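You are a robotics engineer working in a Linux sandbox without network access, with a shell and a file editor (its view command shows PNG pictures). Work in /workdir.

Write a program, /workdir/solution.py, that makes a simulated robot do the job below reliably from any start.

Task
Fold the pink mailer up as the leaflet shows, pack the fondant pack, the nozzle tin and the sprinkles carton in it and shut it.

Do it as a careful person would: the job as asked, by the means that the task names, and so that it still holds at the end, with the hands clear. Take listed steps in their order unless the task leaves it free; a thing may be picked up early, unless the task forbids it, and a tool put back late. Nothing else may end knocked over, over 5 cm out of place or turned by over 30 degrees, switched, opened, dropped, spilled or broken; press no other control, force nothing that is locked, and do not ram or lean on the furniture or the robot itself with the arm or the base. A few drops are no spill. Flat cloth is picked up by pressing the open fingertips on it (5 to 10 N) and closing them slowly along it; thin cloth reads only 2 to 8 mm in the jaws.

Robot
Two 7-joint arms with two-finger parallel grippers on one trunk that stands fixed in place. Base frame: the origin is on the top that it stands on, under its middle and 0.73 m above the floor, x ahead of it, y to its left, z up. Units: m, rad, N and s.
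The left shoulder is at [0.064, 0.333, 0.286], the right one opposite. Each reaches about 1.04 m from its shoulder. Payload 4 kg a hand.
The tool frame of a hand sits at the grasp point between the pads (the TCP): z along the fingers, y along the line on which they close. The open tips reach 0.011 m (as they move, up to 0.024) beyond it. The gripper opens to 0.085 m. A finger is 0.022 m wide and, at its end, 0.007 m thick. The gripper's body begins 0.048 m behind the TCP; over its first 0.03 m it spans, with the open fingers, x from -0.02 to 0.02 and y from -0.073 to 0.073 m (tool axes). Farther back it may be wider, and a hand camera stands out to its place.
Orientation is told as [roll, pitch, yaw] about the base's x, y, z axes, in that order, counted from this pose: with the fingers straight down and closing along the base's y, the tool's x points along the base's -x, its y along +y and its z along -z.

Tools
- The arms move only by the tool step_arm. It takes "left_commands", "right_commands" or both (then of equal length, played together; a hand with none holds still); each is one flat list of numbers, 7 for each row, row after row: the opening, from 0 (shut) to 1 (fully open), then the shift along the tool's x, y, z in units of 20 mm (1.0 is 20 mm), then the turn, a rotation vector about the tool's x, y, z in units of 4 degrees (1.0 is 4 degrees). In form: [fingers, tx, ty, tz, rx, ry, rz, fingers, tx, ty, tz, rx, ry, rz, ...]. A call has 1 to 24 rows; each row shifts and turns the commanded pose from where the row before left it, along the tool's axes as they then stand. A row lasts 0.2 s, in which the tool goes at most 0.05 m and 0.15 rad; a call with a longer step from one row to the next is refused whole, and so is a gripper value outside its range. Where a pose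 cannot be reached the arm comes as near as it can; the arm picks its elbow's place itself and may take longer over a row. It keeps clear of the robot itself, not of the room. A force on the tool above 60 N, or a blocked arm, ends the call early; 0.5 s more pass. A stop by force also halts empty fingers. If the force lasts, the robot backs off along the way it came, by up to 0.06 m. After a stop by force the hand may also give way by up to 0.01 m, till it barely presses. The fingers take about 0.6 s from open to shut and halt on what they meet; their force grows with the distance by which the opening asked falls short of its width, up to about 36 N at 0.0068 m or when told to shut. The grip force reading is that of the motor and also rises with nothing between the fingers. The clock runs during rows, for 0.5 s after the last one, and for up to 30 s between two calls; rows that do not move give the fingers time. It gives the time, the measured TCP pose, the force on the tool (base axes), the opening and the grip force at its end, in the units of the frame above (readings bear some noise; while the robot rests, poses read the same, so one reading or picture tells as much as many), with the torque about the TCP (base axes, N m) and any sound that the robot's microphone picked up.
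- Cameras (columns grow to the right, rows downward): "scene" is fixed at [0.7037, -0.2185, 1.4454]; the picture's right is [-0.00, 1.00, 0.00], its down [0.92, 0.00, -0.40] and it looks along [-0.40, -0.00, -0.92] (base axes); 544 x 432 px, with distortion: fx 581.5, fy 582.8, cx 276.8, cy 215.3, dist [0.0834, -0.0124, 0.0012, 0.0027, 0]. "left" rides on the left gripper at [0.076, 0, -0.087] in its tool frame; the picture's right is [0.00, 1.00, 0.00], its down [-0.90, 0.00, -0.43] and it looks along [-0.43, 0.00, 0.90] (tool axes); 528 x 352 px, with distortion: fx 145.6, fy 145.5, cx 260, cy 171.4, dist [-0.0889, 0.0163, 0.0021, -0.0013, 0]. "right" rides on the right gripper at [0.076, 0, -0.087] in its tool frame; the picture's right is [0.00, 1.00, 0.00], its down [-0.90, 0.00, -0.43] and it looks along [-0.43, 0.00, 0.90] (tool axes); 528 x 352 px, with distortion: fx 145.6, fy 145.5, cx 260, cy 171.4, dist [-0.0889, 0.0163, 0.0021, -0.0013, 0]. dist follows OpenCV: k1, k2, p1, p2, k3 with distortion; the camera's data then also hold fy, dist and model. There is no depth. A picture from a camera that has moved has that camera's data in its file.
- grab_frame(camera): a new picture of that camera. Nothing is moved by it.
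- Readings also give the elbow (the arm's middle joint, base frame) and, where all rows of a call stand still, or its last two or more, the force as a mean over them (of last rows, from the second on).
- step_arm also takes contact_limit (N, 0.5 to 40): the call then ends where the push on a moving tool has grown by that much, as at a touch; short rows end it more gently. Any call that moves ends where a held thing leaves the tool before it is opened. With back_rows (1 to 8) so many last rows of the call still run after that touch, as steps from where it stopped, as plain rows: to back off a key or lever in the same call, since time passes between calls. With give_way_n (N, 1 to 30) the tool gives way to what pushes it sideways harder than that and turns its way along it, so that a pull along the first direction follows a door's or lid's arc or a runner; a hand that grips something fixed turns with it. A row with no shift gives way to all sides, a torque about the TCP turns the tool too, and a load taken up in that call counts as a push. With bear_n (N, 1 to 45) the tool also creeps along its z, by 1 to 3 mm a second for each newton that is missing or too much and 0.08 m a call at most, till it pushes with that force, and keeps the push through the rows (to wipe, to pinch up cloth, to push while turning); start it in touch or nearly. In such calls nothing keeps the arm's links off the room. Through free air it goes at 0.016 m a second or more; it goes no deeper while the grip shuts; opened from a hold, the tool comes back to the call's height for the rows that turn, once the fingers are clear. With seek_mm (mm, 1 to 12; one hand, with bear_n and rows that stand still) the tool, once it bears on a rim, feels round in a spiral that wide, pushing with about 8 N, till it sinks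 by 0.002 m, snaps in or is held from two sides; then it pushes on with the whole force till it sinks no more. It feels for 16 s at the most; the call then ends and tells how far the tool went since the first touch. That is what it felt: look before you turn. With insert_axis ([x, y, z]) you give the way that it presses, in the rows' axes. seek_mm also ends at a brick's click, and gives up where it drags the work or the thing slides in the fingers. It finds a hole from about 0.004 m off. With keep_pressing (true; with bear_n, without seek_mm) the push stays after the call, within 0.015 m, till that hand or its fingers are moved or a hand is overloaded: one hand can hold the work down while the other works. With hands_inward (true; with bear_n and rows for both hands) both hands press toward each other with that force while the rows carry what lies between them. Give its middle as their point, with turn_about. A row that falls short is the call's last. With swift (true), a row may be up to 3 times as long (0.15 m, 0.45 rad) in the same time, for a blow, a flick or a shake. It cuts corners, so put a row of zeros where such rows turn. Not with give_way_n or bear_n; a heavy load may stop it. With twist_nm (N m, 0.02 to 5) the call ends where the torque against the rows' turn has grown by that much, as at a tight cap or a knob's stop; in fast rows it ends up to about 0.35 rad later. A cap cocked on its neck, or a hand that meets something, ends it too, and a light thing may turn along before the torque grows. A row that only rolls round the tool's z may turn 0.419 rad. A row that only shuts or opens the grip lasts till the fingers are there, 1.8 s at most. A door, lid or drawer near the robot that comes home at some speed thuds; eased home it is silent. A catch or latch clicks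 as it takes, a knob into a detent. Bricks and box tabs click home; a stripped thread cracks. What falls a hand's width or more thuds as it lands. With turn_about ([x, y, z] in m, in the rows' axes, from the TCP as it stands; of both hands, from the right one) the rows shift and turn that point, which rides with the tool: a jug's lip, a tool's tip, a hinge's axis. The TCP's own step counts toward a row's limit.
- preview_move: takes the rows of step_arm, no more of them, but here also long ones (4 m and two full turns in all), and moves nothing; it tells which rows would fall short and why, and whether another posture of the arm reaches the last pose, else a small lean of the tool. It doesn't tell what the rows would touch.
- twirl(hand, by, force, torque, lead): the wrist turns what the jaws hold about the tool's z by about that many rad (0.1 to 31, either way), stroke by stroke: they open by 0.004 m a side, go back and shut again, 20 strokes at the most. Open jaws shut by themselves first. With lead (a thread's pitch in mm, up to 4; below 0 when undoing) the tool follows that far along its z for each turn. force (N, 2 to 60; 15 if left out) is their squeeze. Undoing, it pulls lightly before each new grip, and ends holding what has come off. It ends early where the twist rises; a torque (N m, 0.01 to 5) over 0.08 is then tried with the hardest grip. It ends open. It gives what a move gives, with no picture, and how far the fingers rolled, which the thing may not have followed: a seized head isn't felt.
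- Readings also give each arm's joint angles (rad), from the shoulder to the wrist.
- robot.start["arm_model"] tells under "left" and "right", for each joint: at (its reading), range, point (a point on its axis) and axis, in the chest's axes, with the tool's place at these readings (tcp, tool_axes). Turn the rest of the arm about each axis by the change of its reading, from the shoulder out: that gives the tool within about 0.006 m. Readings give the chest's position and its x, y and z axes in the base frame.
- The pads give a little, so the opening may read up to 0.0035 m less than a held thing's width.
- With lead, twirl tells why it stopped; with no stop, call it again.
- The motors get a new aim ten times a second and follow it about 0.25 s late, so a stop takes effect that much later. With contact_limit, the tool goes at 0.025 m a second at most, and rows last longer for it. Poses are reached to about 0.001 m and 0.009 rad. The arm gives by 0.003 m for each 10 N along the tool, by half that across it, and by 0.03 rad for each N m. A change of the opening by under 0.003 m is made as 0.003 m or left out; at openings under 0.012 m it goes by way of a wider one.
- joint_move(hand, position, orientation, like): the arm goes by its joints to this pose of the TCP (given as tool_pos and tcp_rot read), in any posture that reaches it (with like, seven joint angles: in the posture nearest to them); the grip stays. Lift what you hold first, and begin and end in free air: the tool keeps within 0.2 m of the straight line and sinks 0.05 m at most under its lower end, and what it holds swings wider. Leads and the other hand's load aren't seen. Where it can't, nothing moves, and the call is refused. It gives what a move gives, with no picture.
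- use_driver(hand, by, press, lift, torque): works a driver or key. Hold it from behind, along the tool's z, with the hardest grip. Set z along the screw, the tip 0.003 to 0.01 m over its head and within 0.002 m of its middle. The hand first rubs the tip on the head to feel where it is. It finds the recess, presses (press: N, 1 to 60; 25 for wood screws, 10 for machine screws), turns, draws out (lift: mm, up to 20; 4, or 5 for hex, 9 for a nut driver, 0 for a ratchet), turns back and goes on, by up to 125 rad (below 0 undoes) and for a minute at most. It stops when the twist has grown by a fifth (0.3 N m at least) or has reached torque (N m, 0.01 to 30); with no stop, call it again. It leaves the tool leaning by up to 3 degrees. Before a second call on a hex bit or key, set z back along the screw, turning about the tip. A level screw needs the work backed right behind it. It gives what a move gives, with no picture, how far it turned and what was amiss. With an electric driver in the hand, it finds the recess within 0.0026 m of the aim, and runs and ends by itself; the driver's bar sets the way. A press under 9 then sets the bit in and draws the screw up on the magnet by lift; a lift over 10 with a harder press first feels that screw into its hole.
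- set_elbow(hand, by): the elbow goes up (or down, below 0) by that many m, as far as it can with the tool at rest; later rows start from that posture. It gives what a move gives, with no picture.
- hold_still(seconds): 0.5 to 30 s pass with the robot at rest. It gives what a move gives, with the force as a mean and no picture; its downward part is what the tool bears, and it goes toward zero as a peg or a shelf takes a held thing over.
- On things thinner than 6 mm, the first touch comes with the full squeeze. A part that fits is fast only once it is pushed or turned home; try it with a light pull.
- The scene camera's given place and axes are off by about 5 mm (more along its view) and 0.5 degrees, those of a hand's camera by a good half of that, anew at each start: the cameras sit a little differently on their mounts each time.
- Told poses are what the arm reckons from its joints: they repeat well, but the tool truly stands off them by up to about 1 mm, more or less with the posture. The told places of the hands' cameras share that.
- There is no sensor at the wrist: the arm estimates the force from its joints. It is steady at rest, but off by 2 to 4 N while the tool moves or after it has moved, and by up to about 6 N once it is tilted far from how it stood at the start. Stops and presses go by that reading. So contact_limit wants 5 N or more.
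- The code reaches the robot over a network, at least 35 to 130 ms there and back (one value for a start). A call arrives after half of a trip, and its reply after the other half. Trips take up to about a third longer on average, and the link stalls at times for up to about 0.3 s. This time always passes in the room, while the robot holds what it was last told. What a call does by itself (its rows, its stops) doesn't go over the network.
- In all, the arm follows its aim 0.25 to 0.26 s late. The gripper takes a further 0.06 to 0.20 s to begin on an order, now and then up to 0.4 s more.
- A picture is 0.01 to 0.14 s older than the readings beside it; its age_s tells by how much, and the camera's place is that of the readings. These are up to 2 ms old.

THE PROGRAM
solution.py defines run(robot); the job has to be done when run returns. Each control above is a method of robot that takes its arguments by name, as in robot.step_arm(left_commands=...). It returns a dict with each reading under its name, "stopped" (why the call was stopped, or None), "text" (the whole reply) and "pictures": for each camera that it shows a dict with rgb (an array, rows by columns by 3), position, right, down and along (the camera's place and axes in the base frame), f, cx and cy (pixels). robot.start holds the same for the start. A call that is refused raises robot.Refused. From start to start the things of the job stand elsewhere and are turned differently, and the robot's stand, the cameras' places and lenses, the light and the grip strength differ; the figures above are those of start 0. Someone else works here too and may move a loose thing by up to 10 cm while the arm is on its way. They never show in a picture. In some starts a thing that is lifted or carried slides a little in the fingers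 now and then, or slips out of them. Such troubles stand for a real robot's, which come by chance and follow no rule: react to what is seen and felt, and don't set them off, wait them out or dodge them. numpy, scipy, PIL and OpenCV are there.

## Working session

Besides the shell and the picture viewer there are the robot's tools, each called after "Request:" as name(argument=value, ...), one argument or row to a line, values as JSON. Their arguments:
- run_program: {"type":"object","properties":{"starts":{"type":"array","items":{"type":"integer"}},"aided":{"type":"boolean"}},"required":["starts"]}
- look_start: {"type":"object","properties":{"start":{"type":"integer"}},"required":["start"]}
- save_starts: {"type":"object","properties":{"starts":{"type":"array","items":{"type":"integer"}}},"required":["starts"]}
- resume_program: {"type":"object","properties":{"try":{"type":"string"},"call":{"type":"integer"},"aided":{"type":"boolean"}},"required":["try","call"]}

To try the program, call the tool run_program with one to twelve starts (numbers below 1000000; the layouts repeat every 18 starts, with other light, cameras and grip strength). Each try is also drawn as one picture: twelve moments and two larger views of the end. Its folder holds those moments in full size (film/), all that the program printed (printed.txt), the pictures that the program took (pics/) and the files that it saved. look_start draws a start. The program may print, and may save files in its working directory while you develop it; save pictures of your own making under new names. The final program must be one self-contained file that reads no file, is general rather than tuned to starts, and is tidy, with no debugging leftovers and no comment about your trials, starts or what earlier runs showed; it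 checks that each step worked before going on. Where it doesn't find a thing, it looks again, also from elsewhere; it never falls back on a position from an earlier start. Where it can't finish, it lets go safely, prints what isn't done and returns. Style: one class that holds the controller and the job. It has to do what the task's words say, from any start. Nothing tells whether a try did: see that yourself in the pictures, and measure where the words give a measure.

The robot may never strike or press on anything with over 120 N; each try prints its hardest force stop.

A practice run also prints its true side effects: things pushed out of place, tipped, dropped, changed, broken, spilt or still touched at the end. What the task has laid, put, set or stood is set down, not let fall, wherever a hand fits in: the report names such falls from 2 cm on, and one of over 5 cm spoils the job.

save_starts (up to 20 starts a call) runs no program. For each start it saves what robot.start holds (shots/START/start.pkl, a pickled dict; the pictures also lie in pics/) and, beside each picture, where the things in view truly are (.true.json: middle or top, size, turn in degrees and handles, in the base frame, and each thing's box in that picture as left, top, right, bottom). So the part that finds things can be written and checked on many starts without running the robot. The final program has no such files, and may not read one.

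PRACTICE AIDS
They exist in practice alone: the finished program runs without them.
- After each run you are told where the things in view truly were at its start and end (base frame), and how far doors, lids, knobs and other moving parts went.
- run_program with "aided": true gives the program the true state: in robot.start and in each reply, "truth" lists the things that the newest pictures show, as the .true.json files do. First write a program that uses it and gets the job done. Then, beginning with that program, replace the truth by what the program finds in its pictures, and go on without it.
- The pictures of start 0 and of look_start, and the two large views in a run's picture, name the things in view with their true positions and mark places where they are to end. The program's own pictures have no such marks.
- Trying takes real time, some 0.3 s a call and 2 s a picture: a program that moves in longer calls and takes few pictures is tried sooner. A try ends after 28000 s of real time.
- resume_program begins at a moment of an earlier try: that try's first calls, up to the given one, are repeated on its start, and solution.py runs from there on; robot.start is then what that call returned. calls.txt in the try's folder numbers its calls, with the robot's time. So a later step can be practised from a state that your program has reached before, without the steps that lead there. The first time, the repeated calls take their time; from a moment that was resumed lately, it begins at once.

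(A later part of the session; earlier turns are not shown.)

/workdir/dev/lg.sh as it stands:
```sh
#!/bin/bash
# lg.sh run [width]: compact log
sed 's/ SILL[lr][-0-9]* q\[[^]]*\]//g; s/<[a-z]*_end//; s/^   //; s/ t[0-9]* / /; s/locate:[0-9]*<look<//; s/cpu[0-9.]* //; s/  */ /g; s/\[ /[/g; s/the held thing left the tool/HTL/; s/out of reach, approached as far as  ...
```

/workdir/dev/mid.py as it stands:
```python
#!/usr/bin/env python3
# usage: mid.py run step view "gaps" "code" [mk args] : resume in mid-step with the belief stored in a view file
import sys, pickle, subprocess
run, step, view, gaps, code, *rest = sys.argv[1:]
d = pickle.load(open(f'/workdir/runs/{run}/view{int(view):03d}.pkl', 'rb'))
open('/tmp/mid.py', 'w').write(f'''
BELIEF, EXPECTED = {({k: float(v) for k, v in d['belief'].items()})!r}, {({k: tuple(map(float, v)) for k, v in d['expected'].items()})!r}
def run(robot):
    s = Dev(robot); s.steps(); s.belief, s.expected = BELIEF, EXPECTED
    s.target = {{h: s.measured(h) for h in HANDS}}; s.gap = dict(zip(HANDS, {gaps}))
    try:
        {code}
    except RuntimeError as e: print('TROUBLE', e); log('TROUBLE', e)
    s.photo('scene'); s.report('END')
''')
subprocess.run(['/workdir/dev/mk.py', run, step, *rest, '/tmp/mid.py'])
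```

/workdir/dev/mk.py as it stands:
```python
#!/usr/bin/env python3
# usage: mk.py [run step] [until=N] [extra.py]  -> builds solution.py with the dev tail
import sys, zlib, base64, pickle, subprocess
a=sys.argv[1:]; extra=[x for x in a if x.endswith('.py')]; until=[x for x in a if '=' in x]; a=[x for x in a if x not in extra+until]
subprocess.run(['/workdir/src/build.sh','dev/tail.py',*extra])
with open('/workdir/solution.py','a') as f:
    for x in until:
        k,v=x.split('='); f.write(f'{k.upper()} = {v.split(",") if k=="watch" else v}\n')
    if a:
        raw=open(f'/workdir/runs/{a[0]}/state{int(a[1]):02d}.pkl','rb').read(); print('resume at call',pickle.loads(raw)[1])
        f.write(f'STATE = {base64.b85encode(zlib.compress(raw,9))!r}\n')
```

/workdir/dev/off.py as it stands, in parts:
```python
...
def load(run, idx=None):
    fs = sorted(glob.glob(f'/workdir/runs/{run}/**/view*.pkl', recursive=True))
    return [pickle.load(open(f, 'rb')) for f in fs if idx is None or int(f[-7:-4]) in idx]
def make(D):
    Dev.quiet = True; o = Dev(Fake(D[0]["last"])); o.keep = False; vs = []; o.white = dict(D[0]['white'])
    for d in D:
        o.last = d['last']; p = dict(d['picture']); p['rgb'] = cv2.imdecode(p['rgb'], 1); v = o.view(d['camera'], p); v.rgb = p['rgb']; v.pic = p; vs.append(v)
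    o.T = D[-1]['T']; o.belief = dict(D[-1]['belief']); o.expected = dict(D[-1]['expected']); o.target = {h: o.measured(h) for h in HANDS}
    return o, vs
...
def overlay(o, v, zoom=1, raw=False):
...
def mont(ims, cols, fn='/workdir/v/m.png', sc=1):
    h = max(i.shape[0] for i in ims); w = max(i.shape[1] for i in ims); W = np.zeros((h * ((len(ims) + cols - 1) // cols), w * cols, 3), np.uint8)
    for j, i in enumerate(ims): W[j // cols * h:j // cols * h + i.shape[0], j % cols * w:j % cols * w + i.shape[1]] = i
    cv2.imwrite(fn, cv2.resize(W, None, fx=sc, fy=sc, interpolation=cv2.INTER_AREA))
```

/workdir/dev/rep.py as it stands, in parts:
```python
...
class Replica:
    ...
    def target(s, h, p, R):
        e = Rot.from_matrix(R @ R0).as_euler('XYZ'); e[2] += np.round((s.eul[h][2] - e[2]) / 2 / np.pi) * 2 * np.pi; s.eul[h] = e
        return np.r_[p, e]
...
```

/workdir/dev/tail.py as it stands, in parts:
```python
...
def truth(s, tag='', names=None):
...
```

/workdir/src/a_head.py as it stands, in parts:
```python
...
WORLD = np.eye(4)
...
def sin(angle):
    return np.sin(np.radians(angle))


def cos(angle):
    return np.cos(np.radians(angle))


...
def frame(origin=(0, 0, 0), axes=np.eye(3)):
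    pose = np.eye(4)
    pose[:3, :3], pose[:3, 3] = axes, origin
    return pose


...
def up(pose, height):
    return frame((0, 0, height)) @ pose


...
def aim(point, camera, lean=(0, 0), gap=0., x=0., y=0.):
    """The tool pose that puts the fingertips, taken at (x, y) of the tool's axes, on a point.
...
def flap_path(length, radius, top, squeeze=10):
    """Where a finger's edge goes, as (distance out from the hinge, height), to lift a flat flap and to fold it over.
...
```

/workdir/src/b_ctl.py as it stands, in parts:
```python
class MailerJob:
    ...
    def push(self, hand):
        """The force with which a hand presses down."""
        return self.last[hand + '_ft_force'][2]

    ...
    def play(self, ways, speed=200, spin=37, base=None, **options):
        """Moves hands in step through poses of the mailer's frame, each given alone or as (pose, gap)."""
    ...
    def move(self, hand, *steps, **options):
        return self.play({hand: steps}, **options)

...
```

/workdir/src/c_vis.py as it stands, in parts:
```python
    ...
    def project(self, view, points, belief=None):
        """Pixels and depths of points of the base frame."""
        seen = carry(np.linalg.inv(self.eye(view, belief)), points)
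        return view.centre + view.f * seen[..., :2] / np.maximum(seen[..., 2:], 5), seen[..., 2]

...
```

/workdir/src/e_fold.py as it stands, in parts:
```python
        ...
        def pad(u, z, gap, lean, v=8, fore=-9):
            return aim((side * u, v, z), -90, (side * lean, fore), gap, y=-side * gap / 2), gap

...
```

Request:
run_program(
  starts=[6,9,10,14,2,13],
  aided=true,
)

```text
start 6: the program ran to its end; ended at 330 s after 242 calls; force stops 0; side effects: none; picture: runs/055_start6/film.png
truly, at the start (base frame, m): pink mailer middle [0.184, 0.091, 0.002], turned -82.0 degrees; fondant pack middle [0.296, 0.324, 0.012], turned 84.0 degrees; pink mailer inside top [0.188, 0.091, 0.003], turned -82.0 degrees; nozzle tin middle [0.014, -0.106, 0.011], turned -70.0 degrees; sprinkles carton middle [0.142, -0.21, 0.013], turned 62.0 degrees; pink mailer right lid wing middle [0.368, 0.001, 0.002], turned to 0.0 degrees (shut 90.0, open 0.0); pink mailer right back ear middle [0.284, -0.022, 0.002], turned to 0.0 degrees (shut 90.0, open 0.0); pink mailer lid middle [0.352, 0.114, 0.002], turned to -0.0 degrees (shut 90.0, open 0.0); pink mailer tuck flap middle [0.431, 0.124, 0.002], turned to -0.0 degrees (shut 90.0, open 0.0); pink mailer back wall middle [0.269, 0.102, 0.002], turned to -0.0 degrees (shut 90.0, open 0.0); pink mailer right outer wall middle [0.202, -0.041, 0.002], turned to -0.0 degrees (shut 90.0, open 0.0); pink mailer right wall top middle [0.206, -0.073, 0.002], turned to 0.0 degrees (shut 90.0, open 0.0); pink mailer right inner wall middle [0.21, -0.104, 0.002], turned to 0.0 degrees (shut 90.0, open 0.0); pink mailer left lid wing middle [0.337, 0.226, 0.002], turned to 0.0 degrees (shut 90.0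, open 0.0); leaflet middle [0.507, 0.492, 0.133], turned -88.0 degrees; pink mailer left back ear middle [0.25, 0.226, 0.002], turned to 0.0 degrees (shut 90.0, open 0.0)
truly, at the end (base frame, m): pink mailer middle [0.31, 0.003, 0.002], turned -77.0 degrees; fondant pack middle [0.29, 0.331, 0.012], turned 0.0 degrees; pink mailer inside top [0.314, 0.004, 0.003], turned -77.0 degrees; nozzle tin middle [0.26, 0.406, 0.011], turned 0.0 degrees; sprinkles carton middle [0.29, -0.354, 0.013], turned 60.0 degrees; pink mailer right inner wall middle [0.353, -0.189, 0.002], turned to 0.1 degrees (shut 90.0, open 0.0); leaflet middle [0.507, 0.492, 0.133], turned -88.0 degrees; pink mailer left inner wall middle [0.266, 0.195, 0.002], turned to -0.0 degrees (shut 90.0, open 0.0); pink mailer right wall top middle [0.346, -0.158, 0.002], turned to 0.0 degrees (shut 90.0, open 0.0); pink mailer left back ear middle [0.364, 0.143, 0.002], turned to 0.8 degrees (shut 90.0, open 0.0); pink mailer left wall top middle [0.273, 0.164, 0.002], turned to -0.1 degrees (shut 90.0, open 0.0); pink mailer left lid wing middle [0.451, 0.151, 0.002], turned to 0.4 degrees (shut 90.0, open 0.0); pink mailer right outer wall middle [0.339, -0.126, 0.002], turned to 0.1 degrees (shut 90.0, open 0.0); pink mailer left outer wall middle [0.28, 0.132, 0.002], turned to 0.4 degrees (shut 90.0, open 0.0); pink mailer right front ear middle [0.255, -0.137, 0.002], turned to 0.3 degrees (shut 90.0, open 0.0); pink mailer right back ear middle [0.419, -0.1, 0.002], turned to 0.6 degrees (shut 90.0, open 0.0)
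truly, parts that move: pink mailer right lid wing turns from 90 (shut) to 0 (open) degrees: 0 at the start, 0 to 0.4 on the way, 0.4 at the end; pink mailer right back ear turns from 90 (shut) to 0 (open) degrees: 0 at the start, 0 to 0.6 on the way, 0.6 at the end; pink mailer lid turns from 90 (shut) to 0 (open) degrees: -0 at the start, -0.1 to 0.1 on the way, -0.1 at the end; pink mailer tuck flap turns from 90 (shut) to 0 (open) degrees: -0 at the start, -0 to -0 on the way, 0 at the end; pink mailer back wall turns from 90 (shut) to 0 (open) degrees: -0 at the start, -0.1 to 0.1 on the way, 0 at the end; pink mailer right outer wall turns from 90 (shut) to 0 (open) degrees: -0 at the start, -0 to 0.5 on the way, 0.1 at the end; pink mailer right wall top turns from 90 (shut) to 0 (open) degrees: 0 at the start, 0 to 0.3 on the way, 0 at the end; pink mailer right inner wall turns from 90 (shut) to 0 (open) degrees: 0 at the start, 0 to 0.1 on the way, 0.1 at the end
Trouble while folding the front wall: the fold front rests at -1 degrees.
Trouble while folding the front wall: the fold front rests at -1 degrees.
Trouble while folding the front wall: the fold front rests at -1 degrees.
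Trouble while folding the front wall: the fold front rests at -1 degrees.
Trouble while folding the front wall: the fold front rests at -1 degrees.
Stopped: folding the front wall keeps failing. Not done: folding the front wall; creasing the ears and inner wall of an end; creasing the ears and inner wall of an end; locking the first end; locking the second end; packing the fondant pack; packing the nozzle tin; packing the sprinkles carton; lowering the lid; tucking the lid in.
end 242 330.1

start 9: the program ran to its end; ended at 309 s after 246 calls; force stops 0; side effects: none; picture: runs/055_start9/film.png
truly, at the start (base frame, m): pink mailer middle [0.166, 0.118, 0.002], turned -104.0 degrees; fondant pack middle [0.042, 0.567, 0.012], turned 30.0 degrees; pink mailer inside top [0.17, 0.117, 0.003], turned -104.0 degrees; nozzle tin middle [0.009, -0.092, 0.011], turned -161.0 degrees; sprinkles carton middle [0.372, -0.106, 0.013], turned 168.0 degrees; leaflet middle [0.535, 0.447, 0.133], turned -91.0 degrees; pink mailer tuck flap middle [0.408, 0.057, 0.002], turned to -0.0 degrees (shut 90.0, open 0.0); pink mailer right lid wing middle [0.304, -0.033, 0.002], turned to 0.0 degrees (shut 90.0, open 0.0); pink mailer lid middle [0.331, 0.077, 0.002], turned to -0.0 degrees (shut 90.0, open 0.0); pink mailer back wall middle [0.249, 0.097, 0.002], turned to -0.0 degrees (shut 90.0, open 0.0); pink mailer right back ear middle [0.217, -0.023, 0.002], turned to 0.0 degrees (shut 90.0, open 0.0); pink mailer left lid wing middle [0.359, 0.186, 0.002], turned to 0.0 degrees (shut 90.0, open 0.0); pink mailer left back ear middle [0.279, 0.219, 0.002], turned to 0.0 degrees (shut 90.0, open 0.0); pink mailer right outer wall middle [0.134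, -0.01, 0.002], turned to -0.0 degrees (shut 90.0, open 0.0); pink mailer right wall top middle [0.126, -0.041, 0.002], turned to 0.0 degrees (shut 90.0, open 0.0); pink mailer right inner wall middle [0.118, -0.072, 0.002], turned to 0.0 degrees (shut 90.0, open 0.0)
truly, at the end (base frame, m): pink mailer middle [0.311, -0.004, 0.002], turned -106.0 degrees; fondant pack middle [0.042, 0.567, 0.012], turned 30.0 degrees; pink mailer inside top [0.315, -0.005, 0.003], turned -106.0 degrees; nozzle tin middle [0.296, 0.382, 0.011], turned -60.0 degrees; sprinkles carton middle [0.336, -0.352, 0.013], turned 90.0 degrees; leaflet middle [0.535, 0.447, 0.133], turned -91.0 degrees; pink mailer left inner wall middle [0.367, 0.185, 0.002], turned to -0.0 degrees (shut 90.0, open 0.0); pink mailer right inner wall middle [0.255, -0.193, 0.002], turned to -0.0 degrees (shut 90.0, open 0.0); pink mailer left wall top middle [0.358, 0.154, 0.002], turned to -0.0 degrees (shut 90.0, open 0.0); pink mailer right back ear middle [0.356, -0.147, 0.002], turned to 0.6 degrees (shut 90.0, open 0.0); pink mailer right lid wing middle [0.442, -0.161, 0.002], turned to 0.3 degrees (shut 90.0, open 0.0); pink mailer right wall top middle [0.264, -0.162, 0.002], turned to -0.1 degrees (shut 90.0, open 0.0); pink mailer left outer wall middle [0.349, 0.123, 0.002], turned to 0.3 degrees (shut 90.0, open 0.0); pink mailer left front ear middle [0.266, 0.14, 0.002], turned to 0.3 degrees (shut 90.0, open 0.0); pink mailer right outer wall middle [0.274, -0.131, 0.002], turned to 0.5 degrees (shut 90.0, open 0.0); pink mailer left back ear middle [0.427, 0.092, 0.002], turned to 0.5 degrees (shut 90.0, open 0.0)
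truly, parts that move: pink mailer tuck flap turns from 90 (shut) to 0 (open) degrees: -0 at the start, -0 to -0 on the way, 0 at the end; pink mailer right lid wing turns from 90 (shut) to 0 (open) degrees: 0 at the start, 0 to 0.3 on the way, 0.3 at the end; pink mailer lid turns from 90 (shut) to 0 (open) degrees: -0 at the start, -0.2 to 0.1 on the way, -0.1 at the end; pink mailer back wall turns from 90 (shut) to 0 (open) degrees: -0 at the start, -0.1 to 0.1 on the way, 0.1 at the end; pink mailer right back ear turns from 90 (shut) to 0 (open) degrees: 0 at the start, 0 to 0.6 on the way, 0.6 at the end; pink mailer left lid wing turns from 90 (shut) to 0 (open) degrees: 0 at the start, 0 to 0.5 on the way, 0.5 at the end; pink mailer left back ear turns from 90 (shut) to 0 (open) degrees: 0 at the start, 0 to 0.5 on the way, 0.5 at the end; pink mailer right outer wall turns from 90 (shut) to 0 (open) degrees: -0 at the start, -0 to 0.8 on the way, 0.5 at the end
Trouble while moving the nozzle tin aside: the nozzle tin is not where it was.
Trouble while folding the front wall: the fold front rests at 1 degrees.
Trouble while folding the front wall: the fold front rests at 1 degrees.
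Trouble while folding the front wall: the fold front rests at 0 degrees.
Trouble while folding the front wall: the fold front rests at 1 degrees.
Trouble while folding the front wall: the fold front rests at 0 degrees.
Stopped: folding the front wall keeps failing. Not done: folding the front wall; creasing the ears and inner wall of an end; creasing the ears and inner wall of an end; locking the first end; locking the second end; packing the fondant pack; packing the nozzle tin; packing the sprinkles carton; lowering the lid; tucking the lid in.
end 246 308.5

start 10: the program ran to its end; ended at 804 s after 555 calls; force stops 0; side effects: none; picture: runs/055_start10/film.png
truly, at the start (base frame, m): pink mailer middle [0.195, 0.157, 0.002], turned -79.0 degrees; fondant pack middle [0.107, 0.545, 0.012], turned -101.0 degrees; pink mailer inside top [0.199, 0.158, 0.003], turned -79.0 degrees; nozzle tin middle [0.13, -0.185, 0.011], turned -176.0 degrees; sprinkles carton middle [0.07, -0.095, 0.013], turned 60.0 degrees; leaflet middle [0.482, 0.603, 0.133], turned -96.0 degrees; pink mailer right lid wing middle [0.383, 0.079, 0.002], turned to 0.0 degrees (shut 90.0, open 0.0); pink mailer right back ear middle [0.301, 0.051, 0.002], turned to 0.0 degrees (shut 90.0, open 0.0); pink mailer right wall top middle [0.226, -0.005, 0.002], turned to 0.0 degrees (shut 90.0, open 0.0); pink mailer right inner wall middle [0.232, -0.036, 0.002], turned to 0.0 degrees (shut 90.0, open 0.0); pink mailer right outer wall middle [0.22, 0.027, 0.002], turned to -0.0 degrees (shut 90.0, open 0.0); pink mailer lid middle [0.361, 0.19, 0.002], turned to -0.0 degrees (shut 90.0, open 0.0); pink mailer back wall middle [0.279, 0.174, 0.002], turned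 to -0.0 degrees (shut 90.0, open 0.0); pink mailer tuck flap middle [0.44, 0.205, 0.002], turned to -0.0 degrees (shut 90.0, open 0.0); pink mailer right front ear middle [0.136, 0.019, 0.002], turned to -0.0 degrees (shut 90.0, open 0.0); pink mailer left lid wing middle [0.34, 0.301, 0.002], turned to 0.0 degrees (shut 90.0, open 0.0)
truly, at the end (base frame, m): pink mailer left wall top middle [0.157, -0.191, 0.06], turned to 80.7 degrees (shut 90.0, open 0.0); pink mailer left outer wall middle [0.157, -0.194, 0.031], turned to 89.6 degrees (shut 90.0, open 0.0); pink mailer left lid wing middle [0.158, -0.183, 0.038], turned to 88.6 degrees (shut 90.0, open 0.0); pink mailer left inner wall middle [0.157, -0.187, 0.032], turned to 98.8 degrees (shut 90.0, open 0.0); pink mailer front wall middle [0.215, -0.091, 0.03], turned to 89.3 degrees (shut 90.0, open 0.0); leaflet middle [0.482, 0.603, 0.133], turned -96.0 degrees; pink mailer lid middle [0.158, -0.091, 0.059], turned to 89.6 degrees (shut 90.0, open 0.0); pink mailer back wall middle [0.102, -0.09, 0.031], turned to 91.1 degrees (shut 90.0, open 0.0); pink mailer right outer wall middle [0.159, 0.013, 0.031], turned to 89.6 degrees (shut 90.0, open 0.0)
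truly, parts that move: pink mailer right lid wing turns from 90 (shut) to 0 (open) degrees: 0 at the start, 0 to 95.8 on the way, 88.7 at the end; pink mailer right back ear turns from 90 (shut) to 0 (open) degrees: 0 at the start, 0 to 149.9 on the way, 89.5 at the end; pink mailer right wall top turns from 90 (shut) to 0 (open) degrees: 0 at the start, 0 to 80.3 on the way, 78.7 at the end; pink mailer right inner wall turns from 90 (shut) to 0 (open) degrees: 0 at the start, 0 to 154.3 on the way, 100.3 at the end; pink mailer right outer wall turns from 90 (shut) to 0 (open) degrees: -0 at the start, -0.1 to 90.7 on the way, 89.6 at the end; pink mailer lid turns from 90 (shut) to 0 (open) degrees: -0 at the start, -0.1 to 89.6 on the way, 89.6 at the end; pink mailer back wall turns from 90 (shut) to 0 (open) degrees: -0 at the start, -0 to 91.3 on the way, 91.1 at the end; pink mailer tuck flap turns from 90 (shut) to 0 (open) degrees: -0 at the start, -0 to 108.7 on the way, 89.9 at the end
Trouble while folding the front wall: the fold front rests at 0 degrees.
Trouble while folding the front wall: the fold front rests at 22 degrees.
The mailer is folded, packed and shut.
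end 555 803.2

start 14: the program ran to its end; ended at 605 s after 410 calls; force stops 0; side effects: none; picture: runs/055_start14/film.png
truly, at the start (base frame, m): pink mailer middle [0.242, -0.063, 0.002], turned 74.0 degrees; fondant pack middle [0.194, -0.414, 0.012], turned 39.0 degrees; pink mailer inside top [0.239, -0.062, 0.003], turned 74.0 degrees; nozzle tin middle [0.212, 0.267, 0.011], turned -98.0 degrees; sprinkles carton middle [-0.002, 0.147, 0.013], turned -27.0 degrees; pink mailer right front ear middle [0.358, 0.033, 0.002], turned to -0.0 degrees (shut 90.0, open 0.0); pink mailer right inner wall middle [0.297, 0.126, 0.002], turned to 0.0 degrees (shut 90.0, open 0.0); pink mailer right wall top middle [0.288, 0.095, 0.002], turned to 0.0 degrees (shut 90.0, open 0.0); pink mailer right outer wall middle [0.279, 0.064, 0.002], turned to -0.0 degrees (shut 90.0, open 0.0); pink mailer left front ear middle [0.288, -0.207, 0.002], turned to -0.0 degrees (shut 90.0, open 0.0); pink mailer front wall middle [0.324, -0.087, 0.002], turned to 0.0 degrees (shut 90.0, open 0.0); pink mailer right back ear middle [0.196, 0.08, 0.002], turned to 0.0 degrees (shut 90.0, open 0.0); pink mailer left outer wall middle [0.205, -0.191, 0.002], turned to -0.0 degrees (shut 90.0, open 0.0); pink mailer left wall top middle [0.196, -0.222, 0.002], turned to 0.0 degrees (shut 90.0, open 0.0); pink mailer left inner wall middle [0.188, -0.252, 0.002], turned to 0.0 degrees (shut 90.0, open 0.0); pink mailer back wall middle [0.16, -0.039, 0.002], turned to -0.0 degrees (shut 90.0, open 0.0)
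truly, at the end (base frame, m): pink mailer middle [0.245, -0.001, 0.002], turned 90.0 degrees; fondant pack middle [0.194, -0.414, 0.012], turned 39.0 degrees; pink mailer inside top [0.241, -0.001, 0.003], turned 90.0 degrees; nozzle tin middle [0.292, 0.329, 0.011], turned 0.0 degrees; sprinkles carton middle [0.252, 0.404, 0.013], turned 0.0 degrees; pink mailer left wall top middle [0.244, -0.101, 0.059], turned to 92.0 degrees (shut 90.0, open 0.0); pink mailer left lid wing middle [0.186, -0.113, 0.115], turned to 0.3 degrees (shut 90.0, open 0.0); pink mailer right lid wing middle [0.188, 0.113, 0.115], turned to 0.2 degrees (shut 90.0, open 0.0); pink mailer right wall top middle [0.245, 0.1, 0.06], turned to 86.6 degrees (shut 90.0, open 0.0); pink mailer left outer wall middle [0.244, -0.104, 0.031], turned to 89.5 degrees (shut 90.0, open 0.0); pink mailer right outer wall middle [0.245, 0.103, 0.031], turned to 89.5 degrees (shut 90.0, open 0.0); pink mailer left inner wall middle [0.244, -0.097, 0.031], turned to 87.3 degrees (shut 90.0, open 0.0); pink mailer right inner wall middle [0.245, 0.096, 0.031], turned to 92.7 degrees (shut 90.0, open 0.0); pink mailer front wall middle [0.301, -0.001, 0.03], turned to 90.5 degrees (shut 90.0, open 0.0); pink mailer tuck flap middle [0.186, 0.0, 0.195], turned to 0.0 degrees (shut 90.0, open 0.0); pink mailer lid middle [0.187, 0.0, 0.115], turned to -0.3 degrees (shut 90.0, open 0.0)
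truly, parts that move: pink mailer right front ear turns from 90 (shut) to 0 (open) degrees: -0 at the start, -0.5 to 154.4 on the way, 89.5 at the end; pink mailer right inner wall turns from 90 (shut) to 0 (open) degrees: 0 at the start, 0 to 154.4 on the way, 92.7 at the end; pink mailer right wall top turns from 90 (shut) to 0 (open) degrees: 0 at the start, 0 to 88.4 on the way, 86.6 at the end; pink mailer right outer wall turns from 90 (shut) to 0 (open) degrees: -0 at the start, -0.1 to 90.5 on the way, 89.5 at the end; pink mailer left front ear turns from 90 (shut) to 0 (open) degrees: -0 at the start, -14.2 to 149.9 on the way, 89.5 at the end; pink mailer front wall turns from 90 (shut) to 0 (open) degrees: 0 at the start, 0 to 141.6 on the way, 90.5 at the end; pink mailer right back ear turns from 90 (shut) to 0 (open) degrees: 0 at the start, 0 to 150.2 on the way, 89.5 at the end; pink mailer left outer wall turns from 90 (shut) to 0 (open) degrees: -0 at the start, -0.1 to 90.6 on the way, 89.5 at the end
Trouble while moving the fondant pack aside: the fondant pack is not where it was.
Trouble while packing the fondant pack: the fondant pack is not where it was.
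Trouble while packing the fondant pack: the fondant pack is not where it was.
Trouble while packing the fondant pack: the fondant pack is not where it was.
Trouble while packing the fondant pack: the fondant pack is not where it was.
Trouble while packing the fondant pack: the fondant pack is not where it was.
Stopped: packing the fondant pack keeps failing. Not done: packing the fondant pack; packing the nozzle tin; packing the sprinkles carton; lowering the lid; tucking the lid in.
end 410 604.6

start 2: the program ran to its end; ended at 824 s after 540 calls; force stops 0; side effects: none; picture: runs/055_start2/film.png
truly, at the start (base frame, m): pink mailer middle [0.237, -0.083, 0.002], turned 91.0 degrees; fondant pack middle [0.224, -0.478, 0.012], turned 23.0 degrees; pink mailer inside top [0.233, -0.083, 0.003], turned 91.0 degrees; nozzle tin middle [0.321, 0.142, 0.011], turned -121.0 degrees; sprinkles carton middle [0.111, 0.137, 0.013], turned -138.0 degrees; pink mailer right front ear middle [0.318, 0.044, 0.002], turned to -0.0 degrees (shut 90.0, open 0.0); pink mailer left front ear middle [0.324, -0.206, 0.002], turned to -0.0 degrees (shut 90.0, open 0.0); pink mailer left inner wall middle [0.242, -0.279, 0.002], turned to 0.0 degrees (shut 90.0, open 0.0); pink mailer left wall top middle [0.241, -0.247, 0.002], turned to 0.0 degrees (shut 90.0, open 0.0); pink mailer front wall middle [0.322, -0.081, 0.002], turned to 0.0 degrees (shut 90.0, open 0.0); pink mailer left outer wall middle [0.24, -0.215, 0.002], turned to -0.0 degrees (shut 90.0, open 0.0)
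truly, at the end (base frame, m): pink mailer left wall top middle [0.158, -0.19, 0.059], turned to 93.2 degrees (shut 90.0, open 0.0); pink mailer left outer wall middle [0.158, -0.193, 0.031], turned to 89.6 degrees (shut 90.0, open 0.0); pink mailer left lid wing middle [0.158, -0.183, 0.038], turned to 87.7 degrees (shut 90.0, open 0.0); pink mailer front wall middle [0.216, -0.09, 0.03], turned to 89.2 degrees (shut 90.0, open 0.0); pink mailer tuck flap middle [0.213, -0.09, 0.032], turned to 90.0 degrees (shut 90.0, open 0.0); pink mailer lid middle [0.159, -0.09, 0.059], turned to 89.5 degrees (shut 90.0, open 0.0); pink mailer back wall middle [0.103, -0.089, 0.031], turned to 91.2 degrees (shut 90.0, open 0.0); pink mailer right wall top middle [0.16, 0.01, 0.06], turned to 83.7 degrees (shut 90.0, open 0.0); pink mailer right outer wall middle [0.16, 0.014, 0.031], turned to 89.6 degrees (shut 90.0, open 0.0); pink mailer right inner wall middle [0.16, 0.007, 0.032], turned to 96.7 degrees (shut 90.0, open 0.0)
truly, parts that move: pink mailer right front ear turns from 90 (shut) to 0 (open) degrees: -0 at the start, -10.4 to 152.6 on the way, 89.5 at the end; pink mailer left front ear turns from 90 (shut) to 0 (open) degrees: -0 at the start, -0.7 to 149.9 on the way, 89.5 at the end; pink mailer left inner wall turns from 90 (shut) to 0 (open) degrees: 0 at the start, -0.1 to 154.4 on the way, 85.8 at the end; pink mailer left wall top turns from 90 (shut) to 0 (open) degrees: 0 at the start, -0.1 to 94.4 on the way, 93.2 at the end; pink mailer front wall turns from 90 (shut) to 0 (open) degrees: 0 at the start, 0 to 139.8 on the way, 89.2 at the end; pink mailer left outer wall turns from 90 (shut) to 0 (open) degrees: -0 at the start, -0.1 to 90.6 on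 the way, 89.6 at the end; pink mailer right inner wall turns from 90 (shut) to 0 (open) degrees: 0 at the start, 0 to 154.3 on the way, 96.7 at the end; pink mailer right wall top turns from 90 (shut) to 0 (open) degrees: 0 at the start, 0 to 85.4 on the way, 83.7 at the end
Trouble while looking for the mailer and the things: the fondant pack is not found.
Trouble while packing the sprinkles carton: the sprinkles carton is not where it was.
The mailer is folded, packed and shut.
end 540 823.2

start 13: the program ran to its end; ended at 807 s after 559 calls; force stops 0; side effects: none; picture: runs/055_start13/film.png
truly, at the start (base frame, m): pink mailer middle [0.206, -0.144, 0.002], turned 60.0 degrees; fondant pack middle [0.231, -0.525, 0.012], turned -44.0 degrees; pink mailer inside top [0.202, -0.142, 0.003], turned 60.0 degrees; nozzle tin middle [0.278, 0.151, 0.011], turned -20.0 degrees; sprinkles carton middle [0.098, 0.193, 0.013], turned 162.0 degrees; pink mailer right front ear middle [0.341, -0.078, 0.002], turned to -0.0 degrees (shut 90.0, open 0.0); pink mailer right inner wall middle [0.304, 0.026, 0.002], turned to 0.0 degrees (shut 90.0, open 0.0); pink mailer left front ear middle [0.216, -0.294, 0.002], turned to -0.0 degrees (shut 90.0, open 0.0); pink mailer right wall top middle [0.289, -0.001, 0.002], turned to 0.0 degrees (shut 90.0, open 0.0); pink mailer right outer wall middle [0.272, -0.029, 0.002], turned to -0.0 degrees (shut 90.0, open 0.0); pink mailer front wall middle [0.28, -0.187, 0.002], turned to 0.0 degrees (shut 90.0, open 0.0)
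truly, at the end (base frame, m): pink mailer left wall top middle [0.161, -0.19, 0.06], turned to 85.0 degrees (shut 90.0, open 0.0); pink mailer left outer wall middle [0.161, -0.193, 0.031], turned to 89.6 degrees (shut 90.0, open 0.0); pink mailer left lid wing middle [0.161, -0.183, 0.038], turned to 88.3 degrees (shut 90.0, open 0.0); pink mailer left inner wall middle [0.161, -0.187, 0.032], turned to 94.8 degrees (shut 90.0, open 0.0); pink mailer front wall middle [0.219, -0.09, 0.03], turned to 89.1 degrees (shut 90.0, open 0.0); pink mailer tuck flap middle [0.216, -0.09, 0.033], turned to 90.3 degrees (shut 90.0, open 0.0); pink mailer lid middle [0.162, -0.09, 0.059], turned to 89.3 degrees (shut 90.0, open 0.0); pink mailer back wall middle [0.106, -0.089, 0.031], turned to 91.3 degrees (shut 90.0, open 0.0); pink mailer right wall top middle [0.163, 0.01, 0.06], turned to 78.9 degrees (shut 90.0, open 0.0); pink mailer right outer wall middle [0.163, 0.014, 0.031], turned to 89.6 degrees (shut 90.0, open 0.0); pink mailer right inner wall middle [0.163, 0.007, 0.032], turned to 100.5 degrees (shut 90.0, open 0.0); pink mailer right lid wing middle [0.163, 0.003, 0.038], turned to 88.6 degrees (shut 90.0, open 0.0)
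truly, parts that move: pink mailer right front ear turns from 90 (shut) to 0 (open) degrees: -0 at the start, -10.8 to 152.1 on the way, 89.5 at the end; pink mailer right inner wall turns from 90 (shut) to 0 (open) degrees: 0 at the start, 0 to 154.3 on the way, 100.5 at the end; pink mailer left front ear turns from 90 (shut) to 0 (open) degrees: -0 at the start, -10.8 to 150.8 on the way, 89.5 at the end; pink mailer right wall top turns from 90 (shut) to 0 (open) degrees: 0 at the start, 0 to 81.7 on the way, 78.9 at the end; pink mailer right outer wall turns from 90 (shut) to 0 (open) degrees: -0 at the start, -0.1 to 90.6 on the way, 89.6 at the end; pink mailer front wall turns from 90 (shut) to 0 (open) degrees: 0 at the start, 0 to 140 on the way, 89.1 at the end; pink mailer left outer wall turns from 90 (shut) to 0 (open) degrees: -0 at the start, -0.1 to 90.6 on the way, 89.6 at the end; pink mailer left wall top turns from 90 (shut) to 0 (open) degrees: 0 at the start, -0.1 to 87.2 on the way, 85 at the end
Trouble while moving the nozzle tin aside: the nozzle tin is not where it was.
Trouble while moving the nozzle tin aside: the nozzle tin is not where it was.
Trouble while moving the nozzle tin aside: the nozzle tin is not where it was.
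Trouble while moving the nozzle tin aside: the nozzle tin is not where it was.
Trouble while moving the nozzle tin aside: the nozzle tin is not where it was.
Trouble while clearing the table: moving the nozzle tin aside keeps failing.
Trouble while moving the nozzle tin aside: the nozzle tin is not where it was.
Trouble while moving the nozzle tin aside: the nozzle tin is not where it was.
The mailer is folded, packed and shut.
end 559 806.1
```

```bash
cd /workdir
dev/lg.sh 055_start6 200 | grep -E "bear_down|fold_front:|LOOK (conf|appr)" | head -22; echo; dev/lg.sh 055_start2 200 | grep -E "bear_down|fold_front:|LOOK (conf|appr)" | head -22;  for s in 14 13; do grep -E "FIT|PICK" runs/055_start$s/log.txt | sed 's/array//g; s/np.float64//g; s/  */ /g' | cut -c1-130 | head -12; done
```

```text
 LOOK approach lr d0.2 m0.004 v28 at[311. 3.9 -83.6] err[0. -0.1 -0.5]
c90 bear_down:1047 |L [5 12 11] g68 F[-2 0 0] 
c91 bear_down:1048 |L [6 13 6] g69 F[-5 -3 18] 
c92 lift:316<bear_down |L [6 13 6] g71 F[-5 -3 23] 
c93 lift:316<bear_down |L [6 13 6] g71 F[-6 -4 25] 
c94 fold_front:1076 |L [6 13 6] g71 F[-6 -4 25] |R [25 -128 7] g0 F[0 0 1] 
c95 fold_front:1077 |L [6 14 6] g71 F[-4 -3 21] |R [26 -117 0] g0 F[-1 -13 9] 
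c96 fold_front:1078 |L [7 16 5] g71 F[-3 -1 17] |R [25 -71 45] g0 F[0 0 -1] 
c98 fold_front:1080 |L [7 16 5] g71 F[-3 -1 17] |R [25 -103 80] g0 F[0 0 1] 
 LOOK confirm lrs d0.2 m0.003 v31 at[317.9 4.1 -82.2] err[-0.1 0.1 -0.2]
 LOOK approach lr d0.3 m0.004 v40 at[304. 1.8 -82.3] err[0. -0.2 -0.4]
c127 bear_down:1047 |L [5 12 12] g68 F[-3 -3 0] 
c128 bear_down:1048 |L [6 12 7] g69 F[-3 -4 16] 
c129 lift:316<bear_down |L [6 12 7] g71 F[-4 -5 20] 
c130 lift:316<bear_down |L [6 12 6] g71 F[-5 -5 25] 
c131 fold_front:1076 |L [6 12 6] g71 F[-5 -5 25] |R [26 -128 7] g0 F[0 1 -1] 
c132 fold_front:1077 |L [7 13 6] g71 F[-4 -1 22] |R [26 -117 0] g0 F[-1 -13 10] 
c133 fold_front:1078 |L [7 16 5] g71 F[-2 1 19] |R [26 -71 45] g0 F[1 1 1] 
c135 fold_front:1080 |L [7 16 5] g71 F[-2 1 18] |R [26 -103 79] g0 F[0 -1 0] 
 LOOK confirm lrs d0.3 m0.004 v43 at[311.1 2.3 -80.9] err[0.1 0.3 -0.1]
 LOOK approach lr d0.3 m0.004 v48 at[311.3 1.7 -81. ] err[0.3 -0.3 -0.2] front=0/-1
c155 bear_down:1047 |L [5 13 11] g68 F[-2 -1 1] |R [25 -127 71] g0 F[0 -1 0] 

 LOOK approach lr d0.3 m0.004 v48 at[297.9 -15.2 91.8] err[-0.1 -1.2 -0.5]
c106 bear_down:1047 |R [6 13 11] g68 F[1 -1 1] 
c107 bear_down:1048 |R [5 12 6] g70 F[-1 0 20] 
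c108 lift:316<bear_down |R [5 12 6] g70 F[-2 1 24] 
c109 fold_front:1076 |L [25 -130 8] g0 F[0 0 1] |R [5 12 6] g70 F[-2 1 24] 
c110 fold_front:1077 |L [25 -119 0] g0 F[-2 -11 0] |R [6 12 6] g70 F[-2 1 24] 
c111 fold_front:1078 |L [25 -81 52] g0 F[1 -8 8] |R [6 13 6] g70 F[0 2 25] 
c113 fold_front:1080 |L [25 -104 80] g0 F[-1 2 0] |R [6 13 6] g70 F[0 2 24] 
 LOOK confirm lrs d0.3 m0.004 v51 at[296. -15.5 92.2] err[-1. -1.5 -0.6] front=35/36
 LOOK approach lr d0.2 m0.005 v53 at[296.1 -15. 92.4] err[-0.9 -1. -0.4] front=35/34
c122 bear_down:1047 |R [6 62 12] g68 F[1 0 1] 
c123 bear_down:1048 |R [5 62 6] g70 F[-1 1 20] 
c124 lift:316<bear_down |R [5 62 6] g70 F[-2 1 23] 
c125 fold_front:1076 |L [25 -129 8] g0 F[-1 0 1] |R [5 62 6] g70 F[-2 1 23] 
c126 fold_front:1077 |L [25 -117 1] g0 F[-2 -7 4] |R [5 62 6] g70 F[-2 1 23] 
c127 fold_front:1078 |L [24 -32 32] g0 F[-1 -5 10] |R [6 62 6] g70 F[1 2 23] 
c129 fold_front:1080 |L [25 -105 81] g0 F[-2 0 0] |R [6 62 6] g70 F[0 2 24] 
 LOOK confirm lrs d0.2 m0.005 v56 at[296.3 -16. 92.2] err[-0.7 -2. -0.7] front=79/82
 LOOK approach lr d0.4 m0.001 v58 at[296.3 -15.8 92.5] err[-0.7 -1.8 -0.3]
 LOOK approach lr d0.2 m0.002 v60 at[300. 0.3 90.1] err[-1. -0.7 -0.4]
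c150 bear_down:1047 |R [-34 63 9] g68 F[1 0 1] 
c151 bear_down:1048 |R [-34 62 4] g70 F[0 1 19] 
 PICK nozzle tin at [211.8 265.5] left angle 180 lean 32 cost 12 for pick_up:1514<park<make_way
 FIT nozzle tin (([212.1, 270.4]), 82, (0.12)) (([212., 267., 11.]), -98.0)
 FIT nozzle tin (([213.6, 270.7]), 79, (0.16)) (([212., 267., 11.]), -98.0)
 PICK fondant pack at [ 194.7 -415.2] right angle 0 lean 32 cost 12 for pick_up:1514<park<make_way
 FIT fondant pack (([ 194.2, -416.1]), 43, (0.09)) (([ 194., -414., 12.]), 39.0)
 FIT fondant pack (([ 192.6, -412.7]), 30, (0.23)) (([ 194., -414., 12.]), 39.0)
 PICK sprinkles carton at [ -0.9 145.8] left angle 180 lean 32 cost 12 for pick_up:1514<park<make_way
 FIT sprinkles carton (([ -2.2, 146.4]), 154, (0.02)) (([ -2., 147., 13.]), -27.0)
 FIT sprinkles carton (([ -2.2, 146.2]), 153, (0.02)) (([ -2., 147., 13.]), -27.0)
 PICK fondant pack at [ 209.8 -428.4] right angle 180 lean 24 cost 8 for pick_up:1514<put_in<pack
 FIT fondant pack (([ 207.8, -425.5]), -125, (0.55)) (([ 194., -414., 12.]), 39.0)
 PICK fondant pack at [ 208.9 -428.5] right angle 180 lean 24 cost 8 for pick_up:1514<put_in<pack
 PICK nozzle tin at [277.8 152.3] left angle 0 lean 8 cost 0 for pick_up:1514<park<make_way
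 FIT nozzle tin (([277.9, 152.7]), 157, (0.08)) (([278., 151., 11.]), -20.0)
 FIT nozzle tin (([277.7, 150.7]), -14, (0.13)) (([278., 151., 11.]), -20.0)
 PICK nozzle tin at [277. 151.] left angle 0 lean 8 cost 0 for pick_up:1514<park<make_way
 FIT nozzle tin (([277.5, 152.4]), 157, (0.09)) (([278., 151., 11.]), -20.0)
 FIT nozzle tin (([277.6, 150.6]), -12, (0.17)) (([278., 151., 11.]), -20.0)
 PICK nozzle tin at [277. 150.9] left angle 0 lean 8 cost 0 for pick_up:1514<park<make_way
 FIT nozzle tin (([277.8, 150.9]), -15, (0.13)) (([278., 151., 11.]), -20.0)
 FIT nozzle tin (([278.4, 153. ]), 152, (0.17)) (([278., 151., 11.]), -20.0)
 PICK nozzle tin at [277. 151.] left angle 0 lean 8 cost 0 for pick_up:1514<park<make_way
 FIT nozzle tin (([278.3, 151.4]), -16, (0.08)) (([278., 151., 11.]), -20.0)
 FIT nozzle tin (([278.5, 152.6]), 154, (0.16)) (([278., 151., 11.]), -20.0)
```

```bash
cd /workdir; cat > /tmp/x.py <<'E'
def exp(s):
    side = -1 if cos(s.belief['yaw']) < 0 else 1
    pusher = 'right'; s.target['left'] = up(s.target['left'], -16); s.move('left', s.target['left'], base=WORLD)
    hold = np.linalg.inv(s.box) @ s.target['left']
    tip = lambda out, z, lean=0: aim((side * 25, -56.5 - out, z), 90 - 90 * side, (side * lean, 0), y=-7 * side)
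    lift, over = flap_path(57.5, 45, 148, 13)
    s.play({pusher: [tip(65, -2), tip(56, -2), tip(44.5, -1)], 'left': [None, None, frame((0, -7, 0)) @ hold]}, speed=40); truth(s, 'in', ('front', 'back'))
    for k in (0, 2, 4):
        s.move(pusher, *(tip(*p) for p in lift[k:k + 2])); truth(s, f'k{k}', ('front', 'back'))
E
python3 dev/mid.py 055_start6 2 28 "(68,0)" "exp(s)" /tmp/x.py; cat dev/off.py; grep -n "FIT fond\|STEP 7\|TROUBLE" runs/055_start14/log.txt | head -8 | cut -c1-120; grep "LOOK" runs/055_start14/log.txt | tail -12 | cut -c1-100 | head -4
```

```text
1560 solution.py
resume at call 65
import sys, json, pickle, glob, time, numpy as np, cv2
exec(''.join(open(f).read() for f in sorted(glob.glob('/workdir/src/[a-z]_*.py'))) + open('/workdir/dev/tail.py').read())
class Fake:
    class Refused(Exception): pass
    def __init__(s, start): s.start = start
def load(run, idx=None):
    fs = sorted(glob.glob(f'/workdir/runs/{run}/**/view*.pkl', recursive=True))
    return [pickle.load(open(f, 'rb')) for f in fs if idx is None or int(f[-7:-4]) in idx]
def make(D):
    Dev.quiet = True; o = Dev(Fake(D[0]["last"])); o.keep = False; vs = []; o.white = dict(D[0]['white'])
    for d in D:
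        o.last = d['last']; p = dict(d['picture']); p['rgb'] = cv2.imdecode(p['rgb'], 1); v = o.view(d['camera'], p); v.rgb = p['rgb']; v.pic = p; vs.append(v)
    o.T = D[-1]['T']; o.belief = dict(D[-1]['belief']); o.expected = dict(D[-1]['expected']); o.target = {h: o.measured(h) for h in HANDS}
    return o, vs
def straight(v):
    p = v.pic; K = np.array([[p['f'], 0, p['cx']], [0, p['fy'], p['cy']], [0, 0, 1.]]); P = np.array([[v.f, 0, v.centre[0]], [0, v.f, v.centre[1]], [0, 0, 1.]])
    return cv2.remap(v.rgb[..., ::-1].copy(), *cv2.initUndistortRectifyMap(K, np.array(p['dist'], float), None, P, v.pink.shape[::-1], cv2.CV_32FC1), 1)
def overlay(o, v, zoom=1, raw=False):
    im = straight(v)
    if not raw:
        im[v.pink > 0] = (200, 170, 255); im[v.blind] = im[v.blind] // 2 + np.uint8((40, 0, 0))
        for n, c in zip(ITEMS, ((200, 0, 150), (200, 200, 0), (0, 220, 255))): im[v.colours[n] > .5] = c
    im = cv2.resize(im, None, fx=zoom, fy=zoom, interpolation=cv2.INTER_LINEAR)
    m = cv2.resize(o.silhouette(v), None, fx=zoom, fy=zoom, interpolation=0); im[(m - cv2.erode(m, np.ones((3, 3)))) > 0] = (0, 150, 0)
    if not raw:
        for p in o.match(v, 1)[2]: im[int((p[1] + .5) * zoom), int((p[0] + .5) * zoom)] = (255, 0, 0)
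    return im
def mont(ims, cols, fn='/workdir/v/m.png', sc=1):
    h = max(i.shape[0] for i in ims); w = max(i.shape[1] for i in ims); W = np.zeros((h * ((len(ims) + cols - 1) // cols), w * cols, 3), np.uint8)
    for j, i in enumerate(ims): W[j // cols * h:j // cols * h + i.shape[0], j % cols * w:j % cols * w + i.shape[1]] = i
    cv2.imwrite(fn, cv2.resize(W, None, fx=sc, fy=sc, interpolation=cv2.INTER_AREA))
29: FIT fondant pack (array([ 194.2, -416.1]), 43, np.float64(0.09)) (array([ 194., -414.,   12.]), 39.0)
31: FIT fondant pack (array([ 192.6, -412.7]), 30, np.float64(0.23)) (array([ 194., -414.,   12.]), 39.0)
32:TROUBLE RuntimeError('the fondant pack is not where it was')
305:STEP 7 packing the fondant pack c333 t499
310: FIT fondant pack (array([ 207.8, -425.5]), -125, np.float64(0.55)) (array([ 194., -414.,   12.]), 39.0)
311:TROUBLE RuntimeError('the fondant pack is not where it was')
315:STEP 7 packing the fondant pack c344 t514 AGAIN
321: FIT fondant pack (array([ 200.3, -421. ]), 64, np.float64(0.63)) (array([ 194., -414.,   12.]), 39.0)
 LOOK locate:1503<look<raise_outer lrs d0.2 m0.019 cpu0.3 t351 v70 at[204.6 -81.4  88.2] err[0.6 1.6
 LOOK locate:1503<look<confirm lrs d0.3 m0.021 cpu0.2 t359 v73 at[207.1 -82.7  86.6] err[0.1 2.3 0.1
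 LOOK locate:1503<look<approach lr d0.4 m0.000 cpu0.2 t410 v75 at[208.7 -81.6  86.8] err[-0.3  0.4  
 LOOK locate:1503<look<approach lr d0.6 m0.001 cpu0.2 t427 v77 at[234.8 112.5  70. ] err[-2.2  0.5 -
```

Request:
resume_program(
  try="055_start6",
  call=94,
  aided=true,
)

```text
start 6: the program ran to its end; ended at 155 s after 18 calls; force stops 0; side effects: kit box is still touched; kit box front is still touched; picture: runs/056_start6/film.png
truly, at the start (base frame, m): pink mailer middle [0.184, 0.091, 0.002], turned -82.0 degrees; fondant pack middle [0.296, 0.324, 0.012], turned 84.0 degrees; pink mailer inside top [0.188, 0.091, 0.003], turned -82.0 degrees; nozzle tin middle [0.014, -0.106, 0.011], turned -70.0 degrees; sprinkles carton middle [0.142, -0.21, 0.013], turned 62.0 degrees; pink mailer right lid wing middle [0.368, 0.001, 0.002], turned to 0.0 degrees (shut 90.0, open 0.0); pink mailer right back ear middle [0.284, -0.022, 0.002], turned to 0.0 degrees (shut 90.0, open 0.0); pink mailer lid middle [0.352, 0.114, 0.002], turned to -0.0 degrees (shut 90.0, open 0.0); pink mailer tuck flap middle [0.431, 0.124, 0.002], turned to -0.0 degrees (shut 90.0, open 0.0); pink mailer back wall middle [0.269, 0.102, 0.002], turned to -0.0 degrees (shut 90.0, open 0.0); pink mailer right outer wall middle [0.202, -0.041, 0.002], turned to -0.0 degrees (shut 90.0, open 0.0); pink mailer right wall top middle [0.206, -0.073, 0.002], turned to 0.0 degrees (shut 90.0, open 0.0); pink mailer right inner wall middle [0.21, -0.104, 0.002], turned to 0.0 degrees (shut 90.0, open 0.0); pink mailer left lid wing middle [0.337, 0.226, 0.002], turned to 0.0 degrees (shut 90.0, open 0.0); leaflet middle [0.507, 0.492, 0.133], turned -88.0 degrees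; pink mailer left back ear middle [0.25, 0.226, 0.002], turned to 0.0 degrees (shut 90.0, open 0.0)
truly, at the end (base frame, m): pink mailer middle [0.316, 0.003, 0.002], turned -82.0 degrees; fondant pack middle [0.29, 0.331, 0.012], turned 0.0 degrees; pink mailer inside top [0.32, 0.004, 0.003], turned -82.0 degrees; nozzle tin middle [0.26, 0.406, 0.011], turned 0.0 degrees; sprinkles carton middle [0.29, -0.354, 0.013], turned 60.0 degrees; pink mailer front wall middle [0.233, -0.008, 0.012], turned to 21.1 degrees (shut 90.0, open 0.0); pink mailer back wall middle [0.401, 0.015, 0.002], turned to 0.1 degrees (shut 90.0, open 0.0); pink mailer right front ear middle [0.251, -0.131, 0.012], turned to 0.3 degrees (shut 90.0, open 0.0); pink mailer right outer wall middle [0.334, -0.128, 0.002], turned to 0.2 degrees (shut 90.0, open 0.0); pink mailer left outer wall middle [0.298, 0.135, 0.002], turned to 0.6 degrees (shut 90.0, open 0.0); pink mailer right back ear middle [0.416, -0.109, 0.002], turned to 0.4 degrees (shut 90.0, open 0.0); pink mailer left back ear middle [0.382, 0.139, 0.002], turned to 0.7 degrees (shut 90.0, open 0.0); pink mailer left front ear middle [0.217, 0.116, 0.012], turned to 0.5 degrees (shut 90.0, open 0.0); pink mailer lid middle [0.484, 0.027, 0.002], turned to -0.1 degrees (shut 90.0, open 0.0); pink mailer right wall top middle [0.338, -0.16, 0.002], turned to 0.2 degrees (shut 90.0, open 0.0); pink mailer left wall top middle [0.293, 0.167, 0.002], turned to -0.0 degrees (shut 90.0, open 0.0)
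truly, parts that move: pink mailer right lid wing turns from 90 (shut) to 0 (open) degrees: 0 at the start, 0 to 0.4 on the way, 0.4 at the end; pink mailer right back ear turns from 90 (shut) to 0 (open) degrees: 0 at the start, 0 to 0.4 on the way, 0.4 at the end; pink mailer lid turns from 90 (shut) to 0 (open) degrees: -0 at the start, -0.2 to 0.1 on the way, -0.1 at the end; pink mailer tuck flap turns from 90 (shut) to 0 (open) degrees: -0 at the start, -0 to -0 on the way, 0 at the end; pink mailer back wall turns from 90 (shut) to 0 (open) degrees: -0 at the start, -0.1 to 0.1 on the way, 0.1 at the end; pink mailer right outer wall turns from 90 (shut) to 0 (open) degrees: -0 at the start, -0 to 0.2 on the way, 0.2 at the end; pink mailer right wall top turns from 90 (shut) to 0 (open) degrees: 0 at the start, 0 to 0.3 on the way, 0.2 at the end; pink mailer right inner wall turns from 90 (shut) to 0 (open) degrees: 0 at the start, 0 to 0.1 on the way, 0.1 at the end
```

```bash
cd /workdir; dev/lg.sh $(ls runs | tail -1) 220
```

```text
c66 exp:1545<<module> |L [5 13 6] g71 F[-6 -4 25] |R [24 -128 7] g0 F[0 0 1] 
c67 exp:1549<<module> |L [6 12 6] g71 F[-3 2 19] |R [27 -116 0] g0 F[0 -13 4] 
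in true[314. 3. -82.5] z0.002 front=0.0[0 -85 2] back=0.1[-1 86 2]
c71 exp:1551<<module> |L [7 12 6] g71 F[-2 2 18] |R [28 -114 2] g0 F[1 -11 -1] 
k0 true[316. 3. -82.] z0.002 front=2.3[-1 -86 3] back=0.1[0 85 2]
c75 exp:1551<<module> |L [7 12 6] g71 F[-2 2 18] |R [28 -113 11] g0 F[1 -9 -2] 
k2 true[316. 3. -82.] z0.002 front=11.0[-1 -85 7] back=0.1[0 86 2]
c79 exp:1551<<module> |L [7 12 6] g71 F[-2 2 18] |R [28 -110 21] g0 F[1 -10 0] 
k4 true[316. 3. -82.] z0.002 front=21.1[-1 -84 12] back=0.1[0 86 2]
END v19 at[310.8 3.4 -83.3] err[-5.2 0.4 -1.3] front=21/0
```

```bash
cd /workdir; cat > /tmp/x.py <<'E'
def exp(s):
    side = -1 if cos(s.belief['yaw']) < 0 else 1
    pusher = 'right'; s.target['left'] = up(s.target['left'], -16); s.move('left', s.target['left'], base=WORLD)
    for k in range(4):
        if s.push('left') < 36: s.lift('left', -3)
    hold = np.linalg.inv(s.box) @ s.target['left']
    tip = lambda out, z, lean=0: aim((side * 25, -56.5 - out, z), 90 - 90 * side, (side * lean, 0), y=-7 * side)
    s.play({pusher: [tip(65, -2), tip(56, -2), tip(45, -1)], 'left': [None, None, frame((0, -5, -2)) @ hold]}, speed=40); truth(s, 'in', ('front', 'back'))
    s.move(pusher, *(tip((57.5 - min(19, 13 + a / 3)) * cos(a), 57.5 * sin(a) - a / 10) for a in (0, 4, 8, 14, 20, 26, 32, 38, 44))); truth(s, 'up', ('front', 'back'))
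E
python3 dev/mid.py 055_start6 2 28 "(68,0)" "exp(s)" /tmp/x.py; cat > /tmp/v.py <<'E'
exec(open('/workdir/dev/off.py').read())
D = load('055_start14', range(17, 25)); o, vs = make(D); print([(v.camera, round(d['last']['time'])) for v, d in zip(vs, D)])
D2 = load('055_start2', range(1, 13)); o2, vs2 = make(D2)
def crop(o, v, p, raw):
    c = o.project(v, np.array([p]))[0][0].astype(int); im = np.pad(overlay(o, v, 1, raw), ((200, 200), (200, 200), (0, 0))); c = np.clip(c, -150, 600) + 200
    return cv2.resize(im[c[1] - 50:c[1] + 50, c[0] - 50:c[0] + 50], (200, 200))
a = [v for v in vs if v.camera != 'left'][:6]; b = [v for v in vs2 if v.camera != 'left'][:6]
mont([crop(o, v, (194, -414, 12), r) for r in (1, 0) for v in (a + a)[:6]] + [crop(o2, v, (224, -478, 12), r) for r in (1, 0) for v in b], 6)
E
python3 /tmp/v.py
```

```text
1560 solution.py
resume at call 65
[('left', 67), ('right', 67), ('scene', 67), ('left', 74), ('left', 76), ('left', 99), ('right', 99), ('left', 105)]
```

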